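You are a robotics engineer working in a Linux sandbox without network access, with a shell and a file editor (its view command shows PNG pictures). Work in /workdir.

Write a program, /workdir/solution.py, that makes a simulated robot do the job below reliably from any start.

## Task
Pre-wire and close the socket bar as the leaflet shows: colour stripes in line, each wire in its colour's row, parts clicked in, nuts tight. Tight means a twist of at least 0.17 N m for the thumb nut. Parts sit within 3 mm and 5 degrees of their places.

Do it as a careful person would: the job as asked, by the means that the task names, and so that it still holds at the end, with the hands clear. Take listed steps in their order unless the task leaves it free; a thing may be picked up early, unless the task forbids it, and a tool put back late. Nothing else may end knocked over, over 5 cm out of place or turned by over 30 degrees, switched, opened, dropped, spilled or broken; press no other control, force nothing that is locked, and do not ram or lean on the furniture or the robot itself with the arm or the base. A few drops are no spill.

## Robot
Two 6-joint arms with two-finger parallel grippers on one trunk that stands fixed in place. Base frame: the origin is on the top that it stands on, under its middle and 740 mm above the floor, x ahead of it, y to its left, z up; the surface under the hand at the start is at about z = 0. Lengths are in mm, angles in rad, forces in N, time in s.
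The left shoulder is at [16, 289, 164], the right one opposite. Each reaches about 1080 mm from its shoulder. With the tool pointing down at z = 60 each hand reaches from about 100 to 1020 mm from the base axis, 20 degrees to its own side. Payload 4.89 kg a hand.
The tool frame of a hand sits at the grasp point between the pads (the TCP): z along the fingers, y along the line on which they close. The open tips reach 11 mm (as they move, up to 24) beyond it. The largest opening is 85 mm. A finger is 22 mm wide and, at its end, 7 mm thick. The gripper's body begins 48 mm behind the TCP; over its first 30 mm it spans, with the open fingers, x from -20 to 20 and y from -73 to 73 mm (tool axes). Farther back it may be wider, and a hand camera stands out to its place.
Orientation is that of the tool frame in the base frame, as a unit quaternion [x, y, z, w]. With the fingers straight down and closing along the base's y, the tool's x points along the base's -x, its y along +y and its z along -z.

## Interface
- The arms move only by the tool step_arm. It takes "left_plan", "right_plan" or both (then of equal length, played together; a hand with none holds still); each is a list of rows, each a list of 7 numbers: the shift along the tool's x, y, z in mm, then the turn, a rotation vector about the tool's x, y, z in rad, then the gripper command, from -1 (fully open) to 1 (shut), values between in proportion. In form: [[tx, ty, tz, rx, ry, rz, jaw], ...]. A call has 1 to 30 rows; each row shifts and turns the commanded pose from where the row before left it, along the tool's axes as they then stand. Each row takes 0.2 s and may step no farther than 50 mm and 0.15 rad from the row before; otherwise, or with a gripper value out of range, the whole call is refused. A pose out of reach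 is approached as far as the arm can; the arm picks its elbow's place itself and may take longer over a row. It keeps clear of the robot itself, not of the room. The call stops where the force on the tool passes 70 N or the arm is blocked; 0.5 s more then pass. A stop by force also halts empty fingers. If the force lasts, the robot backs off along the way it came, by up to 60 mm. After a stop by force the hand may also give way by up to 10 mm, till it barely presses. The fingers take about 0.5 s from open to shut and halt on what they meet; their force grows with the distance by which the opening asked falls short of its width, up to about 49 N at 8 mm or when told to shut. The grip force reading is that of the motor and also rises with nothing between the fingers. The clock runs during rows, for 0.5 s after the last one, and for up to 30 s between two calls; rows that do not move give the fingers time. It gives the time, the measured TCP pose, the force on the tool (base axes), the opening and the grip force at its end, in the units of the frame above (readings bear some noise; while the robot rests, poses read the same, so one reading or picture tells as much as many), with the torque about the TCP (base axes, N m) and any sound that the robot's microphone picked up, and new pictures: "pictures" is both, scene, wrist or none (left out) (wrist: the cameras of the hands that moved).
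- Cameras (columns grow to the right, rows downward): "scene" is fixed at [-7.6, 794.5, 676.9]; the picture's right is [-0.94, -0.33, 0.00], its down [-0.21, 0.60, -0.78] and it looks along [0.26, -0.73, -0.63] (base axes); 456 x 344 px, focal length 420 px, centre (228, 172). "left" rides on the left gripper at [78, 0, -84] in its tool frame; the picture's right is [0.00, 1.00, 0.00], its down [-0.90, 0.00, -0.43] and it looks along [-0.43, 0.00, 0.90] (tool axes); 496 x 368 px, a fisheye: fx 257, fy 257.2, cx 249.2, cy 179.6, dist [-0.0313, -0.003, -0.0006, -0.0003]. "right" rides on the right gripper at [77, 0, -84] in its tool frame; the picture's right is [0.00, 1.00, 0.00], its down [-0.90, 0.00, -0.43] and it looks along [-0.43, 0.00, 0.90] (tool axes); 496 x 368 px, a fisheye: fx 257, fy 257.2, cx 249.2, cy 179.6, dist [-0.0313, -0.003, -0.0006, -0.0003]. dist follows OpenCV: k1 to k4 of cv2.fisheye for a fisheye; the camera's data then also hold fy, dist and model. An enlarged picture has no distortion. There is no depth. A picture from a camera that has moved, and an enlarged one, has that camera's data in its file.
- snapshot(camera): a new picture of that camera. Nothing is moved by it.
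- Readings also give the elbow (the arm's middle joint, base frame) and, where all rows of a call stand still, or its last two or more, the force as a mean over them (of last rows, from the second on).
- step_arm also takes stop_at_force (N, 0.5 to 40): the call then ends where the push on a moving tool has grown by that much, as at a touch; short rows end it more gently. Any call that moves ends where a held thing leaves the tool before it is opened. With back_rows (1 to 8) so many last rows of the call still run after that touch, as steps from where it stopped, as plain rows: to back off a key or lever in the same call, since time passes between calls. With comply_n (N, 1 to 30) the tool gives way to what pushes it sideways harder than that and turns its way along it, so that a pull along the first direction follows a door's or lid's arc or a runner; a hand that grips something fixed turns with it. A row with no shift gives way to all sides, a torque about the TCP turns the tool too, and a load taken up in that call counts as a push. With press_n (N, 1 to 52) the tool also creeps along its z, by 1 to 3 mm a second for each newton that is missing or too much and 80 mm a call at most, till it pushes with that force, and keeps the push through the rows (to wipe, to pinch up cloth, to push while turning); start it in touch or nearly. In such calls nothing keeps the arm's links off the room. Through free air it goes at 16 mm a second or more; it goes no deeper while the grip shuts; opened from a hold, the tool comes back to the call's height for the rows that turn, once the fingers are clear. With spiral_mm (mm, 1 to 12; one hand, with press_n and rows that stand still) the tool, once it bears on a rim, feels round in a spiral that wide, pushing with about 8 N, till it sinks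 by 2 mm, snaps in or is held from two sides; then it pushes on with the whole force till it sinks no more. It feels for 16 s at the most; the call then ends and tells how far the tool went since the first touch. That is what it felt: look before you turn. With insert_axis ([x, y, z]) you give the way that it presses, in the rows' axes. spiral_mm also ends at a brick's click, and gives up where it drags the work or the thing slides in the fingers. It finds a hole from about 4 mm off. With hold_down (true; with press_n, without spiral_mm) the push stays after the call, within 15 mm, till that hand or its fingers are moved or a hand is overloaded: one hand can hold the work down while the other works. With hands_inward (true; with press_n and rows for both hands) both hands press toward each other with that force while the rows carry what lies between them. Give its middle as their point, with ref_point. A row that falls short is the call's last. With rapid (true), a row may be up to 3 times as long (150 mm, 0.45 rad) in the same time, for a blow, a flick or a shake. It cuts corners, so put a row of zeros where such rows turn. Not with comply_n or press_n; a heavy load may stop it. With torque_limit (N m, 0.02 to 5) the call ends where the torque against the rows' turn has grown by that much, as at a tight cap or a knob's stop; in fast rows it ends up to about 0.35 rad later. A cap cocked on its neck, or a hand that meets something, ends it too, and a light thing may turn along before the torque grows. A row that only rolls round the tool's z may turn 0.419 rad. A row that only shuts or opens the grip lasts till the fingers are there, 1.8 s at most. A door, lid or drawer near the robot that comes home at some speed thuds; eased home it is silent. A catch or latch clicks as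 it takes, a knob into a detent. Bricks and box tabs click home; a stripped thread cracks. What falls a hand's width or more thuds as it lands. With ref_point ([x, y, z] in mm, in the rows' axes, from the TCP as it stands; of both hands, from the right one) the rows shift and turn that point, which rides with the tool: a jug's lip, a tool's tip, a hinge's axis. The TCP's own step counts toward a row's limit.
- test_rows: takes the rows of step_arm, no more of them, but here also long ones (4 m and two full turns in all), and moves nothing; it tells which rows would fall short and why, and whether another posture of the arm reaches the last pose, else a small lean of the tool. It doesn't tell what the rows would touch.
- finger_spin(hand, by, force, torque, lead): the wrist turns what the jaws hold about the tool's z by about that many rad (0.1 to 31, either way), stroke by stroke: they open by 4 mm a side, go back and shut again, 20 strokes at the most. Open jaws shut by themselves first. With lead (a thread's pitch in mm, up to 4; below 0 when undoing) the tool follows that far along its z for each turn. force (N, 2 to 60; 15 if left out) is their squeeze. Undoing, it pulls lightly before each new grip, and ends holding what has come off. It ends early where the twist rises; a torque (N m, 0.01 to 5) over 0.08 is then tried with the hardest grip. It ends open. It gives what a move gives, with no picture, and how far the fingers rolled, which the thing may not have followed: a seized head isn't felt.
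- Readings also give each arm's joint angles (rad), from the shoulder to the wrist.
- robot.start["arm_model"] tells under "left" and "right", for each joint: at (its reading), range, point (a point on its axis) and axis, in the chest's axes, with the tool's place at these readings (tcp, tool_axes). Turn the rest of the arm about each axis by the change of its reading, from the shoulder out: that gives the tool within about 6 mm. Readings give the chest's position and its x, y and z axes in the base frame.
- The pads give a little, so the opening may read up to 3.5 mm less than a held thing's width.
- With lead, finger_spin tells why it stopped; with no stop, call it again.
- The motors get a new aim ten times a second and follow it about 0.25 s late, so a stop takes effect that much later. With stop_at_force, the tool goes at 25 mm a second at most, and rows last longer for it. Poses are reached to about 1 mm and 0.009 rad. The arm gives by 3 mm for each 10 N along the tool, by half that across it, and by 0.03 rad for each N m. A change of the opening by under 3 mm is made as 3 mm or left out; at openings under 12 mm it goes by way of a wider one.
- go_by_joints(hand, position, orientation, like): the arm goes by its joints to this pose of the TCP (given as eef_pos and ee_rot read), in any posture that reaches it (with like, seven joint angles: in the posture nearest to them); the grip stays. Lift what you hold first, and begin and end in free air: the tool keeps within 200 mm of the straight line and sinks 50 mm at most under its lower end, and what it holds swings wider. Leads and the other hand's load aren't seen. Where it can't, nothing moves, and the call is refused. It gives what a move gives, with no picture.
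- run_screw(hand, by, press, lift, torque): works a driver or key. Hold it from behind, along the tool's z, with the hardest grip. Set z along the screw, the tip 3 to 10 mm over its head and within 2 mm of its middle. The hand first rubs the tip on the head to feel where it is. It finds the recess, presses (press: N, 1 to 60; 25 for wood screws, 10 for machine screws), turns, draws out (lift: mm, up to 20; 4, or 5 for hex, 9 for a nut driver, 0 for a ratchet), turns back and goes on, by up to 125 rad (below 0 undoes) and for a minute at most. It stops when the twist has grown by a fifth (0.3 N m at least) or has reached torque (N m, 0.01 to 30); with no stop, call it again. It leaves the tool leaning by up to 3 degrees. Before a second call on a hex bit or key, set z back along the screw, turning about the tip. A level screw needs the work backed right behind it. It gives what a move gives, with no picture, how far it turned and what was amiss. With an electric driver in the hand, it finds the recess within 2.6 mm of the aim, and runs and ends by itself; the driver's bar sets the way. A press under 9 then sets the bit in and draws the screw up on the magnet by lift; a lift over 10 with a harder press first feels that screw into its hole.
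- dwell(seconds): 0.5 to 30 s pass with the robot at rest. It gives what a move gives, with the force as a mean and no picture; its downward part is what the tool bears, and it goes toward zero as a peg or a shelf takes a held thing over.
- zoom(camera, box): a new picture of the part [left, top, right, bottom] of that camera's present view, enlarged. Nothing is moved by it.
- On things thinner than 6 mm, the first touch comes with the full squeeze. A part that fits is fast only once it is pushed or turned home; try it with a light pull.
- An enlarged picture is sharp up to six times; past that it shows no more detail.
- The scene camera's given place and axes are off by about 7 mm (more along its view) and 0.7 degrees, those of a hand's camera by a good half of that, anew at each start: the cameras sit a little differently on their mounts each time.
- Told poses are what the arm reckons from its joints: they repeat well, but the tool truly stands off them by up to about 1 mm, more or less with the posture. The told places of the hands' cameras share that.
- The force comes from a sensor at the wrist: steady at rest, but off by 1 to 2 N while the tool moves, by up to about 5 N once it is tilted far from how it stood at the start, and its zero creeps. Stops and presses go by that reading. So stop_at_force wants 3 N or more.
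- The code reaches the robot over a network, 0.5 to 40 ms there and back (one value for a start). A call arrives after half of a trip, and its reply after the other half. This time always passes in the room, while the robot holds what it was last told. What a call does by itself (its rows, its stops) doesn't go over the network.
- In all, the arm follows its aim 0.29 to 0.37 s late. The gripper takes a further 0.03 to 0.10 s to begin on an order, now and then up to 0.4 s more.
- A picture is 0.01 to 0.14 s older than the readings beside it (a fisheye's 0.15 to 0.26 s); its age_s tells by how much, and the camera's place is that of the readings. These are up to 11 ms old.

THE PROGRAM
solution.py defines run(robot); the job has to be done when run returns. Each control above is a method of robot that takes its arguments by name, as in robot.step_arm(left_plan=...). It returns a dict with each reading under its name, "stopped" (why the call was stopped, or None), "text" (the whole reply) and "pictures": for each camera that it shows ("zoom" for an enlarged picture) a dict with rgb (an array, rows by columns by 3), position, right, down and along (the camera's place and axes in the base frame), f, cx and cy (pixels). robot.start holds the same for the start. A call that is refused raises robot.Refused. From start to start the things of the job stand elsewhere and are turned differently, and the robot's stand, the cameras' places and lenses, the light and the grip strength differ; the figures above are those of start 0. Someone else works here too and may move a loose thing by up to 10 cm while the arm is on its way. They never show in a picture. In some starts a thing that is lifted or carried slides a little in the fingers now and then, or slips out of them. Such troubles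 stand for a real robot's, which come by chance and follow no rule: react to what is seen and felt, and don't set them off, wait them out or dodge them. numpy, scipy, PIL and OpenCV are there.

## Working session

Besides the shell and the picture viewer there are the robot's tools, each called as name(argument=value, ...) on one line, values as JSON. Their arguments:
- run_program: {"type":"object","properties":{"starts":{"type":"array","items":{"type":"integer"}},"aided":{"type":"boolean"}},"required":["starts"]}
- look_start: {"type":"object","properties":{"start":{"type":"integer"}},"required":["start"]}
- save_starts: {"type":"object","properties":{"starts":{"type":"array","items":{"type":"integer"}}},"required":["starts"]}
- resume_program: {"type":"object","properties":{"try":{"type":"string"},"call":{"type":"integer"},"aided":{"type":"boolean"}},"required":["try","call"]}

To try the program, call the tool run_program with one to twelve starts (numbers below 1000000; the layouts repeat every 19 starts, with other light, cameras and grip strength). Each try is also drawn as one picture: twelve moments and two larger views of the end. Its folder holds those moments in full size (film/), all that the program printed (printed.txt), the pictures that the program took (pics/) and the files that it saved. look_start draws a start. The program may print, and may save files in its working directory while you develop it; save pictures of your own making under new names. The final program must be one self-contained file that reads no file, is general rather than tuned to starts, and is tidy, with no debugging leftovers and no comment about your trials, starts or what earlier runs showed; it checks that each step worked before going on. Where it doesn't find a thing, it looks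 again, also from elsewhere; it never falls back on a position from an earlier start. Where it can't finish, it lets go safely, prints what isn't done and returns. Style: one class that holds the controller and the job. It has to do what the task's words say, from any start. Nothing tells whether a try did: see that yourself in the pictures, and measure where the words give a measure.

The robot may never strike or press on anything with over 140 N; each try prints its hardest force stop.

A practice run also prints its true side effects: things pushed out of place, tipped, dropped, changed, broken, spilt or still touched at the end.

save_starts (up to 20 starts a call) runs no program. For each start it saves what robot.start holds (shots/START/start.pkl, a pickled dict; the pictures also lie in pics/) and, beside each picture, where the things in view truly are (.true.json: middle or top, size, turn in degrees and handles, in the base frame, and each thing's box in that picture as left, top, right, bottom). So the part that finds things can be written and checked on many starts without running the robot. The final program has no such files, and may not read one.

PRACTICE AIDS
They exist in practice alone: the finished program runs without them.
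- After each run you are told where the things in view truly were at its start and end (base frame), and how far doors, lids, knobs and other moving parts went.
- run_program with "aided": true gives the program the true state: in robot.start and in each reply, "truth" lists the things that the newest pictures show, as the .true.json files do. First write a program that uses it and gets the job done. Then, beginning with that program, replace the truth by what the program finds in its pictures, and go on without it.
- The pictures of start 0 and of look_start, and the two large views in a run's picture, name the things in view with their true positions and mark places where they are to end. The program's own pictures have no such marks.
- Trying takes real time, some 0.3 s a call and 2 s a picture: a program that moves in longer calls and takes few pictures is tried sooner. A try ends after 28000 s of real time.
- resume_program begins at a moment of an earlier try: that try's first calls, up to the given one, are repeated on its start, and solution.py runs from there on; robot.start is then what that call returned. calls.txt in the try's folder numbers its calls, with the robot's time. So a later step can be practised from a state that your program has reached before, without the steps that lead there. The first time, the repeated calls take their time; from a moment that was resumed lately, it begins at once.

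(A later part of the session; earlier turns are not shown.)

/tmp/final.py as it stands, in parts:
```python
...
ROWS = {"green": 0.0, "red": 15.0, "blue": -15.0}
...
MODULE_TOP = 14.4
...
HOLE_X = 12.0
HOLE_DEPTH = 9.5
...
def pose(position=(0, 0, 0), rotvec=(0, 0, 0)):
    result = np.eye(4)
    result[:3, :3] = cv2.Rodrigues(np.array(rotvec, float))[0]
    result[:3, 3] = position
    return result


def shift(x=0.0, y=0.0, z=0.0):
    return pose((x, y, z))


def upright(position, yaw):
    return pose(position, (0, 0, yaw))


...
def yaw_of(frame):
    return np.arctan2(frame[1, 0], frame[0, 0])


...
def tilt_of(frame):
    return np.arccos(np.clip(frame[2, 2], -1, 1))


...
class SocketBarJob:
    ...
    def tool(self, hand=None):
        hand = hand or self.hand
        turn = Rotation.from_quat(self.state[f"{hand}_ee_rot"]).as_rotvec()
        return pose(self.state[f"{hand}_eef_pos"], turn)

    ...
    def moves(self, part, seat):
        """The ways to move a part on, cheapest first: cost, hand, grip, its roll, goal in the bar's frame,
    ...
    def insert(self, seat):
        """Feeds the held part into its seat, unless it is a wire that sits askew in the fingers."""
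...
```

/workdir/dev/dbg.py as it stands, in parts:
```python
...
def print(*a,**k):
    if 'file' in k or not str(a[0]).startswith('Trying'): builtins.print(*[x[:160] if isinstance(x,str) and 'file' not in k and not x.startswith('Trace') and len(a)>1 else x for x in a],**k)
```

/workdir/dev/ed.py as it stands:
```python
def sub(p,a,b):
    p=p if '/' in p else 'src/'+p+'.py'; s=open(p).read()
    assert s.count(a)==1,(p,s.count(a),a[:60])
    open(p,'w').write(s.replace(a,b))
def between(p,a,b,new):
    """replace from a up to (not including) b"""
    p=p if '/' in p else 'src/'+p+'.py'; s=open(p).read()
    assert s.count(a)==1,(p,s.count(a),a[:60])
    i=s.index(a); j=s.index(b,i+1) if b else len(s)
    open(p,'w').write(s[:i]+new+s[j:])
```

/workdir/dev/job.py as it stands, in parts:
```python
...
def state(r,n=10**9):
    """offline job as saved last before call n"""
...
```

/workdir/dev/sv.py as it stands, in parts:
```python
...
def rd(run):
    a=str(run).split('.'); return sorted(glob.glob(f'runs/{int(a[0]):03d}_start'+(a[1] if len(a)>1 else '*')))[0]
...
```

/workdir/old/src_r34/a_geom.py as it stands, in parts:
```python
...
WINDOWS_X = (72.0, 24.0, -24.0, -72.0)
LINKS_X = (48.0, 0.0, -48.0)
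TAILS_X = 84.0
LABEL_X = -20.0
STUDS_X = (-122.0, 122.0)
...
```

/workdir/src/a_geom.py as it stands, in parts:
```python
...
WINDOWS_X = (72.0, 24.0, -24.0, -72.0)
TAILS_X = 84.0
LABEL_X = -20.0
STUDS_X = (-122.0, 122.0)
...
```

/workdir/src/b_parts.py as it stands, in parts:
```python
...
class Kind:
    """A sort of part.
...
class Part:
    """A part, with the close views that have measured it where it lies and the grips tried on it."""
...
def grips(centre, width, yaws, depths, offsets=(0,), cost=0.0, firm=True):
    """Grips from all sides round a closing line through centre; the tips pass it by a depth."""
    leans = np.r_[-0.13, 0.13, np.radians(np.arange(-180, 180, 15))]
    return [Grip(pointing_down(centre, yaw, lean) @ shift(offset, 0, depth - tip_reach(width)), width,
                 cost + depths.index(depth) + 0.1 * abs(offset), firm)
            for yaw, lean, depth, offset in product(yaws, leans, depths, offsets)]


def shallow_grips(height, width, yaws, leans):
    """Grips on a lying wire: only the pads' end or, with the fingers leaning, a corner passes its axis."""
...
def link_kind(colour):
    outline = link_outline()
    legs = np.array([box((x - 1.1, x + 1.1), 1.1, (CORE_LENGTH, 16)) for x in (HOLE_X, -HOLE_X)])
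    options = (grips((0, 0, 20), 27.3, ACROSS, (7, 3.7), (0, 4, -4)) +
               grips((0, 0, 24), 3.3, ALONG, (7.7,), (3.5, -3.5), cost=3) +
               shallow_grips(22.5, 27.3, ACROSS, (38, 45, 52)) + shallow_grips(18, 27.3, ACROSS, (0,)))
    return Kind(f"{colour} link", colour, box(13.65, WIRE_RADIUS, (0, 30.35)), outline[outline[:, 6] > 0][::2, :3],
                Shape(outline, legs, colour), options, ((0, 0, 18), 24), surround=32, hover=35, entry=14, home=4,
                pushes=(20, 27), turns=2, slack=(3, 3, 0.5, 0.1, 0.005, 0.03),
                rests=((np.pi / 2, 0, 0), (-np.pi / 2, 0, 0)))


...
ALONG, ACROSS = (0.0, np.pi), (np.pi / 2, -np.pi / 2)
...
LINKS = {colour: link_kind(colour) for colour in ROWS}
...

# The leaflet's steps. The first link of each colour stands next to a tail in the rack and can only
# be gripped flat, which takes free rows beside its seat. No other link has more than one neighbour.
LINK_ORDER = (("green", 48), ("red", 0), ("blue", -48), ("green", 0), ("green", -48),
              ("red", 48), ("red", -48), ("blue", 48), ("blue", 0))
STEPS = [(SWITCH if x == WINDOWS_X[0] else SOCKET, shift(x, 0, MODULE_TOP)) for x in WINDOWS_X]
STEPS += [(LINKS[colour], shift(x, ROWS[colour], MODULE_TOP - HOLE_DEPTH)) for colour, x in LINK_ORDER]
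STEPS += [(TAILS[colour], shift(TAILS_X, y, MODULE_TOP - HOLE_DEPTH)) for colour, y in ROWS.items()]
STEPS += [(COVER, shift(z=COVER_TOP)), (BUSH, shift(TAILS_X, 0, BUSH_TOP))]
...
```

resume_program(try="055_start224", call=638)

```text
start 224: the program ran to its end; ended at 1269 s after 42 calls; force stops 0; side effects: none; picture: runs/058_start224/film.png
truly, at the start (base frame, mm): back cover middle [440.0, -10.0, 28.0], turned -89.0 degrees; switch module middle [301.0, 209.0, 21.0], turned 165.0 degrees; socket module middle [234.0, 154.0, 21.0], turned 78.0 degrees; socket module middle [221.0, 364.0, 19.0], turned 137.0 degrees; socket module middle [322.0, 400.0, 13.0], turned 131.0 degrees; green link wire middle [280.0, -232.0, 24.0], turned -90.0 degrees; green link wire middle [280.0, -286.0, 24.0], turned -90.0 degrees; green link wire middle [280.0, -340.0, 24.0], turned -90.0 degrees; blue link wire middle [325.0, -232.0, 24.0], turned -90.0 degrees; blue link wire middle [325.0, -286.0, 24.0], turned -90.0 degrees; blue link wire middle [325.0, -340.0, 24.0], turned -90.0 degrees; red link wire middle [235.0, -232.0, 24.0], turned -90.0 degrees; red link wire middle [235.0, -286.0, 24.0], turned -90.0 degrees; red link wire middle [235.0, -340.0, 24.0], turned -90.0 degrees; red tail wire middle [233.0, -380.0, 45.0], turned -90.0 degrees; green tail wire middle [278.0, -380.0, 45.0], turned -90.0 degrees
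truly, at the end (base frame, mm): back cover middle [299.0, -30.0, 41.0], turned -90.0 degrees; red tail wire middle [284.0, 55.0, 63.0], turned 45.0 degrees; green tail wire middle [299.0, 55.0, 63.0], turned -90.0 degrees; blue tail wire middle [314.0, 55.0, 63.0], turned -45.0 degrees; cable bush middle [299.0, 54.0, 66.0], turned -90.0 degrees; thumb nut middle [299.0, -151.0, 69.0], turned 43.0 degrees; thumb nut middle [299.0, -186.0, 19.0], turned 137.0 degrees; socket bar frame middle [299.0, -29.0, 41.0], turned -90.0 degrees; socket bar board middle [345.0, -30.0, 9.0], turned -90.0 degrees; socket bar leaflet middle [620.0, -64.0, 133.0], turned -91.0 degrees
gap 19 y 19.4 depth 23.6 [ 0.4 -0.1  0.2] False
gap 16.5 y 16.0 depth 23.8 [0.2 0.7 0.1] False
gap 15 y 14.8 depth 25.2 [0.3 0.5 0.3] False
gap 13.5 y 13.2 depth 24.1 [0.8 1.  0.5] False
gap 12 y 11.9 depth 23.8 [0.6 0.7 0.6] False
gap 10.5 y 11.4 depth 7.6 [1.2 0.3 0.2] True
gap 9.5 y 8.9 depth 4.4 [0.3 0.7 0.6] True
gap 8.5 y 8.5 depth 4.4 [0.8 0.9 0.5] True
gap 7.5 y 7.4 depth 4.1 [0.4 0.3 0.5] True
0 0.0 0.8
3.3 4.0 1.1
8 8.0 0.8
0 0.0 1.0
7 8.0 1.1
0 0.0 1.0
6.5 6.0 1.0
0 0.0 1.1
```

```bash
cd /workdir && for f in $(grep -l "link has turned" runs/04[4-9]*/log.txt runs/05*/log.txt); do python3 - $f <<'EOP'
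import sys,re
L=open(sys.argv[1]).read().split('\n')
for i,l in enumerate(L):
    if 'link has turned' in l:
        plan=[x for x in L[:i] if ' plan ' in x][-1]; g=re.search(r'roll \S+ \[(.*?)\]',plan)[1].split()
        st=[x for x in L[i:i+6] if 'stop_at_force' in x][0]; p=re.search(r'\[(.*?)\] y(\S+)',st)
        ex=[x for x in L[i:] if 'examine' in x][0]
        print(sys.argv[1][5:17],'grip',g,'stop',p[1],'yaw',p[2],'extra',round(float(p[1].split(',')[2])-8-float(g[2]),1),re.search(r' o(\S+)',st)[1],'| then',re.sub(r'\s+',' ',ex[ex.index('['):ex.index('misfit')]))
EOP
done
```

```text
044_start1/l grip ['-0.', '-0.', '36.51'] stop 282.0, 129.3, 47.7 yaw 0.2 extra 3.2 3.7 | then [267.86 128.52 10.43] r[90.56 -0.02] yaw -0.81 
044_start10/ grip ['-0.', '0.', '39.81'] stop 281.5, 329.6, 49.6 yaw -1.6 extra 1.8 3.6 | then [269.43 334.27 9.84] r[90.19 -0.28] yaw 2.84 
046_start10/ grip ['-0.', '0.', '39.81'] stop 281.8, 329.2, 53.2 yaw -89.9 extra 5.4 3.6 | then [282.32 331.01 10.19] r[90.52 0.2 ] yaw 90.21 
046_start16/ grip ['0.', '-4.', '39.81'] stop 338.4, 229.7, 42.0 yaw 19.0 extra -5.8 3.1 | then [340.61 230.55 9.94] r[89.9 0.07] yaw 18.83 
049_start204 grip ['-0.', '0.', '39.81'] stop 280.6, 349.6, 54.0 yaw -0.3 extra 6.2 3.5 | then [280.42 342.56 9.89] r[-89.81 -0.22] yaw -0.79 
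055_start221 grip ['-0.', '0.', '39.81'] stop 319.9, 278.4, 52.7 yaw -0.0 extra 4.9 3.6 | then [318.44 280.1 10.11] r[-90.27 0.21] yaw -0.06 
055_start232 grip ['-0.', '0.', '39.81'] stop 398.8, 328.4, 55.5 yaw -0.3 extra 7.7 3.6 | then [392. 330.33 9.81] r[89.01 0.48] yaw 179.88 
055_start233 grip ['-0.', '0.', '39.81'] stop 227.7, 380.4, 51.6 yaw -180.0 extra 3.8 3.6 | then [227.33 382.23 9.68] r[-89.89 0.13] yaw -0.32 
057_start243 grip ['-0.', '0.', '36.51'] stop 279.8, 228.0, 49.7 yaw 0.2 extra 5.2 3.5 | then [334.68 221.92 55.9 ] r[-75.53 10.65] yaw -84.09 
057_start245 grip ['-0.', '0.', '39.81'] stop 277.4, 330.5, 54.5 yaw -0.1 extra 6.7 3.6 | then [277.49 326.31 10.31] r[90.19 0.06] yaw -0.10 
057_start249 grip ['-0.', '0.', '39.81'] stop 229.3, 280.4, 58.4 yaw 90.2 extra 10.6 3.6 | then [195.87 274.81 9.88] r[90.01 0.01] yaw 85.74 
057_start249 grip ['-0.', '0.', '39.81'] stop 229.6, 280.6, 47.5 yaw 89.6 extra -0.3 3.6 | then [228.27 271.66 9.95] r[89.71 0.16] yaw 89.63 
```

```bash
cd /workdir && PYTHONPATH=dev python3 - <<'EOP'
from ed import *
between('b_parts','    options = (grips((0, 0, 20), 27.3','    return Kind(f"{colour} link"','''    options = (grips((0, 0, 24), 3.3, ALONG, (7.7,), (3.5, -3.5)) +
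               grips((0, 0, 20), 27.3, ACROSS, (7, 3.7), (0, 4, -4), cost=5) +
               shallow_grips(22.5, 27.3, ACROSS, (38, 45, 52)) + shallow_grips(18, 27.3, ACROSS, (0,)))
    options += [replace(grip, tool=shift(x) @ grip.tool, firm=False)
                for grip in shallow_grips(13, 3.3, ACROSS, (0,)) for x in (HOLE_X, -HOLE_X)]
''')
between('b_parts',"# The leaflet's steps.","STEPS = [(SWITCH",'''# The leaflet's steps. A link is held best flat between the pads, which takes free rows beside its
# seat, so the middle row comes last.
''')
sub('b_parts',"STEPS += [(LINKS[colour], shift(x, ROWS[colour], MODULE_TOP - HOLE_DEPTH)) for colour, x in LINK_ORDER]",
'''STEPS += [(LINKS[colour], shift(x, ROWS[colour], MODULE_TOP - HOLE_DEPTH))
          for colour, x in product(("red", "blue", "green"), LINKS_X)]''')
sub('a_geom','TAILS_X = 84.0\n','LINKS_X = (48.0, 0.0, -48.0)\nTAILS_X = 84.0\n')
EOP
cat > dev/lp.py <<'EOP'
import sys,time; sys.path.insert(0,'dev')
from job import *
for r in sys.argv[1:]:
    n=[int(l.split()[-1]) for l in open(rd(r)+'/log.txt') if 'SAVED' in l][4]
    j=state(r,n); out=[]
    for kind,seat in STEPS[4:13]:
        p=[q for q in j.loose if q.kind is kind][-1]
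        for i in range(3):
            cost,hand,grip,roll,goal,last=next(j.moves(p,seat)); j.hand=hand
            out.append(f"{hand[0]}{'f' if grip.width<5 else 'a'}{cost:.0f}"+('' if last else f'>{goal[:2,3].round()}')+(f"/{np.pi-tilt_of(goal@grip.tool):.1f}" if tilt_of(goal@grip.tool)<3.1 else '')+(f"({grip.tool[1,3]:.0f},{grip.tool[2,3]:.0f})" if grip.width>5 else ''))
            j.loose.remove(p); j.slots.append(Part(kind,inv(j.bar)@upright(p.pose[:3,3],yaw_of(p.pose))))
            if last: break
            p=Part(kind,j.bar@goal); j.loose.append(p)
        j.fitted.append(Part(kind,seat))
    print(r,j.bar[:2,3].round(),*out)
EOP
python3 dev/lp.py 57.240 57.241 57.243 57.248 57.249 55.221 55.233 55.235 50.217
```

```text
57.240 [300.  20.] lf2 lf1 lf1 lf1 lf1 lf1 lf11>[-201.  -26.] la7(0,37) la8(0,37) la8(0,37)
57.241 [299. 120.] rf1 rf1 rf1 rf1 rf1 rf2 rf11>[-255.  -27.] ra7(0,37) ra8(0,40) ra8(0,40)
57.243 [300. -31.] lf2 lf1 lf1 lf1 lf1 lf1 lf11>[-255.  -25.] la7(0,37) la8(0,37) la8(0,37)
57.248 [ 301. -129.] lf4 lf2 lf1 lf1 lf1 lf1 lf12>[-255.  -25.] la8(0,40) la8(0,40) la8(0,40)
57.249 [249.  19.] lf2 lf1 lf1 lf1 lf1 lf1 lf12>[-201.  -26.] la8(0,40) la8(0,40) la8(0,40)
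55.221 [301.  20.] lf2 lf1 lf1 lf1 lf1 lf1 lf12>[-201.  -26.] la8(0,37) la8(0,40) la8(0,40)
55.233 [250. 119.] rf1 rf1 rf1 rf1 rf1 rf1 rf12>[-256.  -24.] ra8(0,37) ra8(0,40) ra8(0,40)
55.235 [301. -29.] lf2 lf1 lf1 lf1 lf1 lf1 lf11>[-257.  -25.] la7(0,37) la7(0,37) la7(0,37)
50.217 [249.  21.] lf2 lf1 lf1 lf1 lf1 lf1 lf12>[-257.  -26.] la8(0,37) la8(0,40) la8(0,40)
```

```bash
cd /workdir && ls && wc -l src/*.py
```

```text
dev
mk
old
pics
runs
shots
solution.py
src
start0
  404 src/a_geom.py
  517 src/b_parts.py
  255 src/c_ctrl.py
  257 src/d_look.py
   79 src/e_plan.py
  322 src/f_job.py
 1834 total
```

```bash
cd /workdir && cat src/f_job.py
```

```text
    # ------------------------------------------------------------ handling

    def pick(self, part, grip, roll):
        kind = part.kind
        self.travel(shift(z=PICK_HOVER) @ part.pose @ grip.rolled(roll), opening=grip.width + FINGER_ROOM)
        self.locate(part)
        part.views, part.tried = (), (*part.tried, grip)
        tool = part.pose @ grip.rolled(roll)
        self.move(shift(z=30) @ tool, rest=1)
        if self.move(shift(z=3 * grip.shallow) @ tool, step=5, rest=1, stop_at_force=10):
            raise Retry(f"a finger met something beside the {kind.name}")
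        if grip.shallow:
            self.move(shift(z=-4.5) @ tool, step=0.6, stop_at_force=4)
            self.say('floor', (self.tool() - tool)[:3, 3])
        slip = inv(self.tool()) @ tool
        self.move(opening=0)
        if not -2.5 < self.width() - grip.width < 2.5 + 15 * abs(roll):
            raise Retry(f"the {kind.name} is not between the fingers")
        self.loose.remove(part)
        in_hand = pose(slip[:3, 3] * (1, 0, 1), rotvec_of(slip) * (0, 1, 0)) @ inv(grip.tool)
        self.held, self.grip = Part(kind, in_hand), grip

    def lift(self, part):
        """Lifts a part that has been gripped; a wire is first drawn out of its holes."""
        if part.racked:
            foot = transform(part.pose, (0, 0, CORE_LENGTH / 2)) - (0, 0, CORE_LENGTH / 2)
            self.slots.append(Part(part.kind, inv(self.bar) @ upright(foot, yaw_of(part.pose))))
        start = self.aim[self.hand]
        free = shift(*(15 * part.pose[:3, 2] if part.racked else (0, 0, 15))) @ start
        self.move(*interpolate(start, [free], 8, 0.1)[1:], shift(z=PICK_HOVER - 15) @ free, step=21)

    def release(self):
        """Lets go and draws back; returns the part as it was left."""
        part = Part(self.held.kind, self.tool() @ self.held.pose)
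        self.held = None
        self.move(opening=max(13, self.grip.width + 8))
        self.move(shift(z=PICK_HOVER) @ self.aim[self.hand], step=20, rest=1)
        return part

    def feel_for_hole(self, force):
        self.move(rest=1, press_n=force, spiral_mm=3, insert_axis=(-self.aim[self.hand][2, :3]).tolist())

    def set_down(self, place):
        """Puts the held part on the mat or into the rack."""
        part = Part(self.held.kind, self.bar @ place)
        self.travel(shift(z=35) @ part.pose @ inv(self.held.pose))
        self.sight_held()
        goal = part.pose @ inv(self.held.pose)
        self.move(shift(z=30) @ goal, shift(z=14) @ goal, step=10, rest=1, stop_at_force=10)
        self.move(shift(z=-10) @ goal, step=1, stop_at_force=4)
        self.say('setdown', (self.tool() - goal)[2, 3])
        if part.racked and (self.tool() - goal)[2, 3] > 7:
            self.feel_for_hole(5)
            if (self.tool() - goal)[2, 3] > 7:
                raise Retry(f"the {part.kind.name} does not go into the rack")
        self.move(self.tool())
        left = self.release()
        self.loose.append(part if part.racked else left)

    def lay_aside(self):
        """Lowers whatever is held, however it sits in the fingers, onto the mat."""
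        spot = transform(self.bar @ shift(z=15), self.free_spot())
        tools = [upright(spot, turn) @ pose(rotvec=rotvec_of(self.tool())) for turn in ALONG + ACROSS]
        tool = max(tools, key=lambda tool: min(30, self.spare_reach(self.hand, tool)))
        self.travel(shift(z=85) @ tool, exactly=False)
        self.move(shift(z=-85) @ self.tool(), step=3, stop_at_force=4)
        self.move(self.tool())
        self.lost = self.release().middle

    def line_up(self, seat):
        """Sights the bar past the held part, brings that over its seat and sights it too."""
        kind, views = self.held.kind, []
        above = shift(z=kind.hover) @ self.bar @ seat @ inv(self.held.pose)
        aside = 40 + 0.75 * self.grip.width if kind is BUSH else 50
        asides = [(0, 0)] if kind.is_wire and not self.grip.shallow else [(-40, aside), (-40, -aside)]
        asides = [(0, 80), (0, -80)] if kind is COVER else asides
        axes, obstacles = upright((0, 0, 0), heading_of(above)), Obstacles(self.solids())
        stations = [shift(*transform(axes, (x, y, 0))) @ above for x, y in asides]
        for tool in sorted(stations, key=lambda tool: distance(tool, self.tool())):
            while len(stations) > 1 and tool[2, 3] < 250 and self.clearance(obstacles, tool) < 14:
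                tool = shift(z=10) @ tool
            self.travel(tool, exactly=False)
            views.append(self.seat_view(kind, seat))
        self.sight_bar(kind, seat, views)
        if distance(self.tool(), above) > 5:
            self.travel(shift(z=kind.hover) @ self.bar @ seat @ inv(self.held.pose))
        self.sight_held()

    def push(self, goal, force):
        """Pushes down past goal with about a force. The arm gives outward as well."""
        bearing = self.bearing(self.hand, goal[:3, 3])
        give = np.array([OUTWARD_GIVE * np.cos(bearing), OUTWARD_GIVE * np.sin(bearing), 1 / STIFFNESS])
        self.move(shift(*-force * give) @ goal, step=2)

    def push_held(self, seat):
        """Pushes the held part on if it has entered its seat; tells whether it may be let go, which a wire
        may only once it has clicked."""
        kind, aim, goal = self.held.kind, self.aim[self.hand], self.bar @ seat @ inv(self.held.pose)
        *aside, height = (self.tool() - goal)[:3, 3]
        if not (self.clicked or -8 < height < kind.home and norm(aside) < 5):
            return False
        for force in kind.pushes:
            if not self.clicked:
                self.push(shift(z=(goal - aim)[2, 3]) @ aim, force)
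        self.move(self.tool())
        return self.clicked or not kind.is_wire

    def straighten(self, seat):
        """Rights the held wire, which leans in its seat, bit by bit till it clicks."""
        goal = upright((self.bar @ seat)[:3, 3], yaw_of(self.tool() @ self.held.pose)) @ inv(self.held.pose)
        for tool in interpolate(self.aim[self.hand], [goal], 1.2, 0.02)[1:]:
            if not self.clicked:
                self.move(tool)
        self.push_held(seat)

    def insert(self, seat):
        """Feeds the held part into its seat, unless it is a wire that sits askew in the fingers."""
        kind = self.held.kind
        for _ in range(4):
            self.line_up(seat)
            goal = self.bar @ seat @ inv(self.held.pose)
            if kind.is_wire and self.slots and angle_between(self.held.pose, inv(self.grip.tool)) > 0.12:
                return False
            self.move(shift(z=kind.hover) @ goal, shift(z=kind.entry) @ goal, step=12, rest=1)
            for height in (*range(kind.entry - 14, 14, -14), -1):
                self.say('entry', (self.tool() @ self.held.pose - goal @ self.held.pose)[:2, 3], np.degrees(rotvec_of(self.tool() @ inv(goal))))
                if self.move(shift(z=height) @ goal, step=1.5 + kind.entry / 30, rest=height > 0, stop_at_force=11):
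                    break
            self.say('lowered', (self.tool() - goal)[2, 3], 'off', (self.tool() @ self.held.pose - goal @ self.held.pose)[:2, 3])
            if not (self.clicked or kind.is_wire) and (self.tool() - goal)[2, 3] > kind.home:
                self.sight_held()
            if self.push_held(seat):
                return True
            self.feel_for_hole(20 if kind.is_wire or kind in MODULES else 9)
            self.say('spiral', (self.tool() - goal)[:3, 3], self.clicked, self.state[f"{self.hand}_moment"])
            if self.push_held(seat):
                return True
            self.move(shift(z=kind.hover) @ goal, step=15, rest=1)
        raise Retry(f"the {kind.name} does not go in")

    def press_home(self, kind, seat):
        """Presses a part that stands in its seat home with the finger tips.

        The tips curl inward under load, so they take the bush at two corners, well away from the tails.
        """
        opening, yaws = 0, ACROSS if kind.is_wire else ALONG
        if kind is BUSH:
            opening, yaws = 40, [yaw + skew for yaw in ALONG for skew in (0.58, -0.58)]
        top = transform(self.bar @ seat, (0, 0, kind.extent[1, 2] + tip_reach(opening)))
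        tools = [pointing_down(top, yaw_of(self.bar) + yaw) for yaw in yaws]
        tool = min(tools, key=lambda tool: self.twist(self.hand, tool))
        self.travel(shift(z=45) @ tool, opening=opening)
        self.move(shift(z=12) @ tool, step=8, rest=1)
        goal, latched = shift(z=-12) @ self.aim[self.hand], self.latched
        for force in (20, 30) if kind.is_wire else (25, 38, 50, 62):
            if self.latched <= latched:
                self.push(goal, force)
        self.say('pressed', (self.tool() - tool)[2, 3], self.latched - latched)
        self.move(self.tool())
        self.move(opening=opening + 13)
        self.move(shift(z=PICK_HOVER) @ tool, step=15, rest=1)

    def tighten(self, seat, height):
        """Spins down the nut whose top stands so high over its seat; tells whether it got tight."""
        nut = shift(z=height) @ self.bar @ seat
        tool = pointing_down(transform(nut, (0, 0, tip_reach(25) - 8.5)), self.bearing(self.hand, nut[:3, 3]))
        self.travel(shift(z=30) @ tool, opening=36)
        self.move(tool, step=8, rest=1)
        for _ in range(6):
            self.take_in(self.robot.finger_spin(hand=self.hand, by=31, force=15, torque=NUT_TORQUE, lead=1.0))
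            self.aim[self.hand] = self.tool()
            tight = "torque" in str(self.state["stopped"])
            if tight or self.width() < 10:
                break
        self.move(shift(z=PICK_HOVER) @ self.tool(), step=15, rest=1)
        return tight

    def sits_home(self, kind, seat):
        """Whether a look shows a part right in its seat."""
        place = self.bar @ seat
        found, share = fit([self.close_up(kind, place)], kind.shape, place, (3, 3, 1.5, 0, 0, 0.01), (2.5, 1.2, 0.6))
        self.say('check', inv(place) @ found, share)
        return share > 0.45 and distance(found, place) < 4.5

    def fasten(self, part, seat):
        """Clicks or screws home a part that has been left in its seat, and checks that it is. A wire that
        hasn't clicked is left to be mended."""
        kind = part.kind
        if kind is NUT:
            done = self.tighten(seat, (part.pose - self.bar @ seat)[2, 3]) and self.sits_home(kind, seat)
        elif kind is COVER:
            done = self.sits_home(kind, seat)
        else:
            if kind is BUSH or not (self.clicked or kind in TAILS.values()):
                self.press_home(kind, seat)
            done = self.clicked or kind.is_wire or self.unlatched() < 0
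        if not done:
            self.loose.append(part)
            raise Retry(f"the {kind.name} is not home")

    # ------------------------------------------------------------ the job

    def stands_in(self, part, seat):
        """Whether a loose part only wants fastening."""
        kind, off = part.kind, inv(self.bar @ seat) @ part.pose
        turn = wrap(yaw_of(off) * kind.turns) / kind.turns * (kind.turns < 8)
        return norm(off[:2, 3]) < 2.5 and off[2, 3] < kind.home and tilt_of(off) < 0.2 and abs(turn) < 0.08

    def advance(self, kind, seat):
        """Takes a part of a kind one move nearer to its seat; tells whether it is fitted."""
        part = self.choose(kind)
        move = self.plan(part, seat)
        if not part.views or part.views[0]["hand"] != self.hand:
            self.inspect(part, move and heading_of(part.pose @ move[0].tool))
            move = self.plan(part, seat)
        self.clicked, entered = False, self.stands_in(part, seat)
        if entered and not (kind.is_wire and move):
            self.loose.remove(part)
            self.fasten(replace(part, views=()), seat)
            return True
        if move is None:
            self.loose.remove(part)
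            self.loose.insert(0, replace(part, views=()))
            raise Retry(f"the {kind.name} can't be gripped where it lies")
        grip, roll, goal, last = move
        if part.views[0]["hand"] != self.hand:
            return False
        self.pick(part, grip, roll)
        if entered:
            self.straighten(seat)
        else:
            self.lift(part)
            if not (last and self.insert(goal)):
                self.set_down(self.slots[-1].pose if last else goal)
                return False
        part = self.release()
        self.say('released', (part.pose - self.bar @ seat)[2, 3], 'clicked', self.clicked)
        self.fasten(part, seat)
        return True

    def back_off(self):
        """Frees the hand and lifts it."""
        if not self.held:
            self.move(opening=min(85, max(self.width(), self.opening[self.hand] - FINGER_ROOM) + FINGER_ROOM))
        self.move(shift(z=np.clip(130 - self.tool()[2, 3], 0, 60)) @ self.tool(), step=20)
        if self.held:
            self.lay_aside()

    def install(self, kind, seat):
        troubled = False
        for _ in range(14):
            try:
                if troubled:
                    self.back_off()
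                troubled = False
                if self.advance(kind, seat):
                    self.fitted.append(Part(kind, seat))
                    return
            except Retry as reason:
                print(f"Trying again: {reason}.")
                self.say('RETRY', reason)
                troubled = True
        raise Failed(f"the {kind.name} could not be fitted")

    def unlatched(self):
        """How many of the fitted parts have yet to click."""
        return sum(part.kind not in (COVER, NUT) for part in self.fitted) - self.latched

    def mend(self, seat):
        """Fits the wires around a seat anew, those first that lean most, till all have clicked."""
        wires = {part: upright(part.pose[:3, 3], 0) for part in self.fitted if part.kind.is_wire and
                 (part.kind in TAILS.values() if self.lids() else distance(part.pose, seat) < 60)}
        views = wires and list(self.views_around(transform(self.bar, np.mean([part.middle for part in wires], 0)), 75))
        for part, place in wires.items():
            part.pose = inv(self.bar) @ find_lean(views, part.kind, self.bar @ place)
            self.say('wirecheck', part.kind.name, part.pose, self.unlatched())
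        for part in sorted(wires, key=lambda part: -tilt_of(part.pose) * part.kind.extent[1, 2]):
            if self.unlatched() > 0:
                self.fitted.remove(part)
                self.loose.append(Part(part.kind, self.bar @ part.pose, views))
                self.install(part.kind, wires[part])

    def prepare(self):
        self.hand = "left"
        self.swing(0.1)
        self.hand = None
        self.take_over("left")
        self.find_bar()
        self.calibrate()
        self.take_over("right")
        self.calibrate()
        self.survey()

    def open_steps(self):
        return [(kind, seat) for kind, seat in STEPS if all(distance(part.pose, seat) > 1 for part in self.fitted)]

    def assemble(self):
        for kind, seat in self.open_steps():
            self.save()
            self.say('=====', len(self.fitted), kind.name)
            unlatched = max(0, self.unlatched())
            self.install(kind, seat)
            for _ in range(3):
                if self.unlatched() > unlatched:
                    self.mend(seat)
        if self.unlatched() > 0:
            raise Failed("a wire has come loose and does not click in again")

    def run(self):
        troubles = (Failed, Retry, self.robot.Refused)
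        try:
            if self.bar is None:
                self.prepare()
            self.assemble()
            print("The socket bar is assembled.")
        except troubles as reason:
            print(f"Stopped: {reason}. Not fitted:", ", ".join(kind.name for kind, _ in self.open_steps()))
            self.say('STOPPED', reason)
            with suppress(*troubles):
                self.back_off()
        with suppress(*troubles):
            self.swing(-0.1 * SIDE[self.hand])
```

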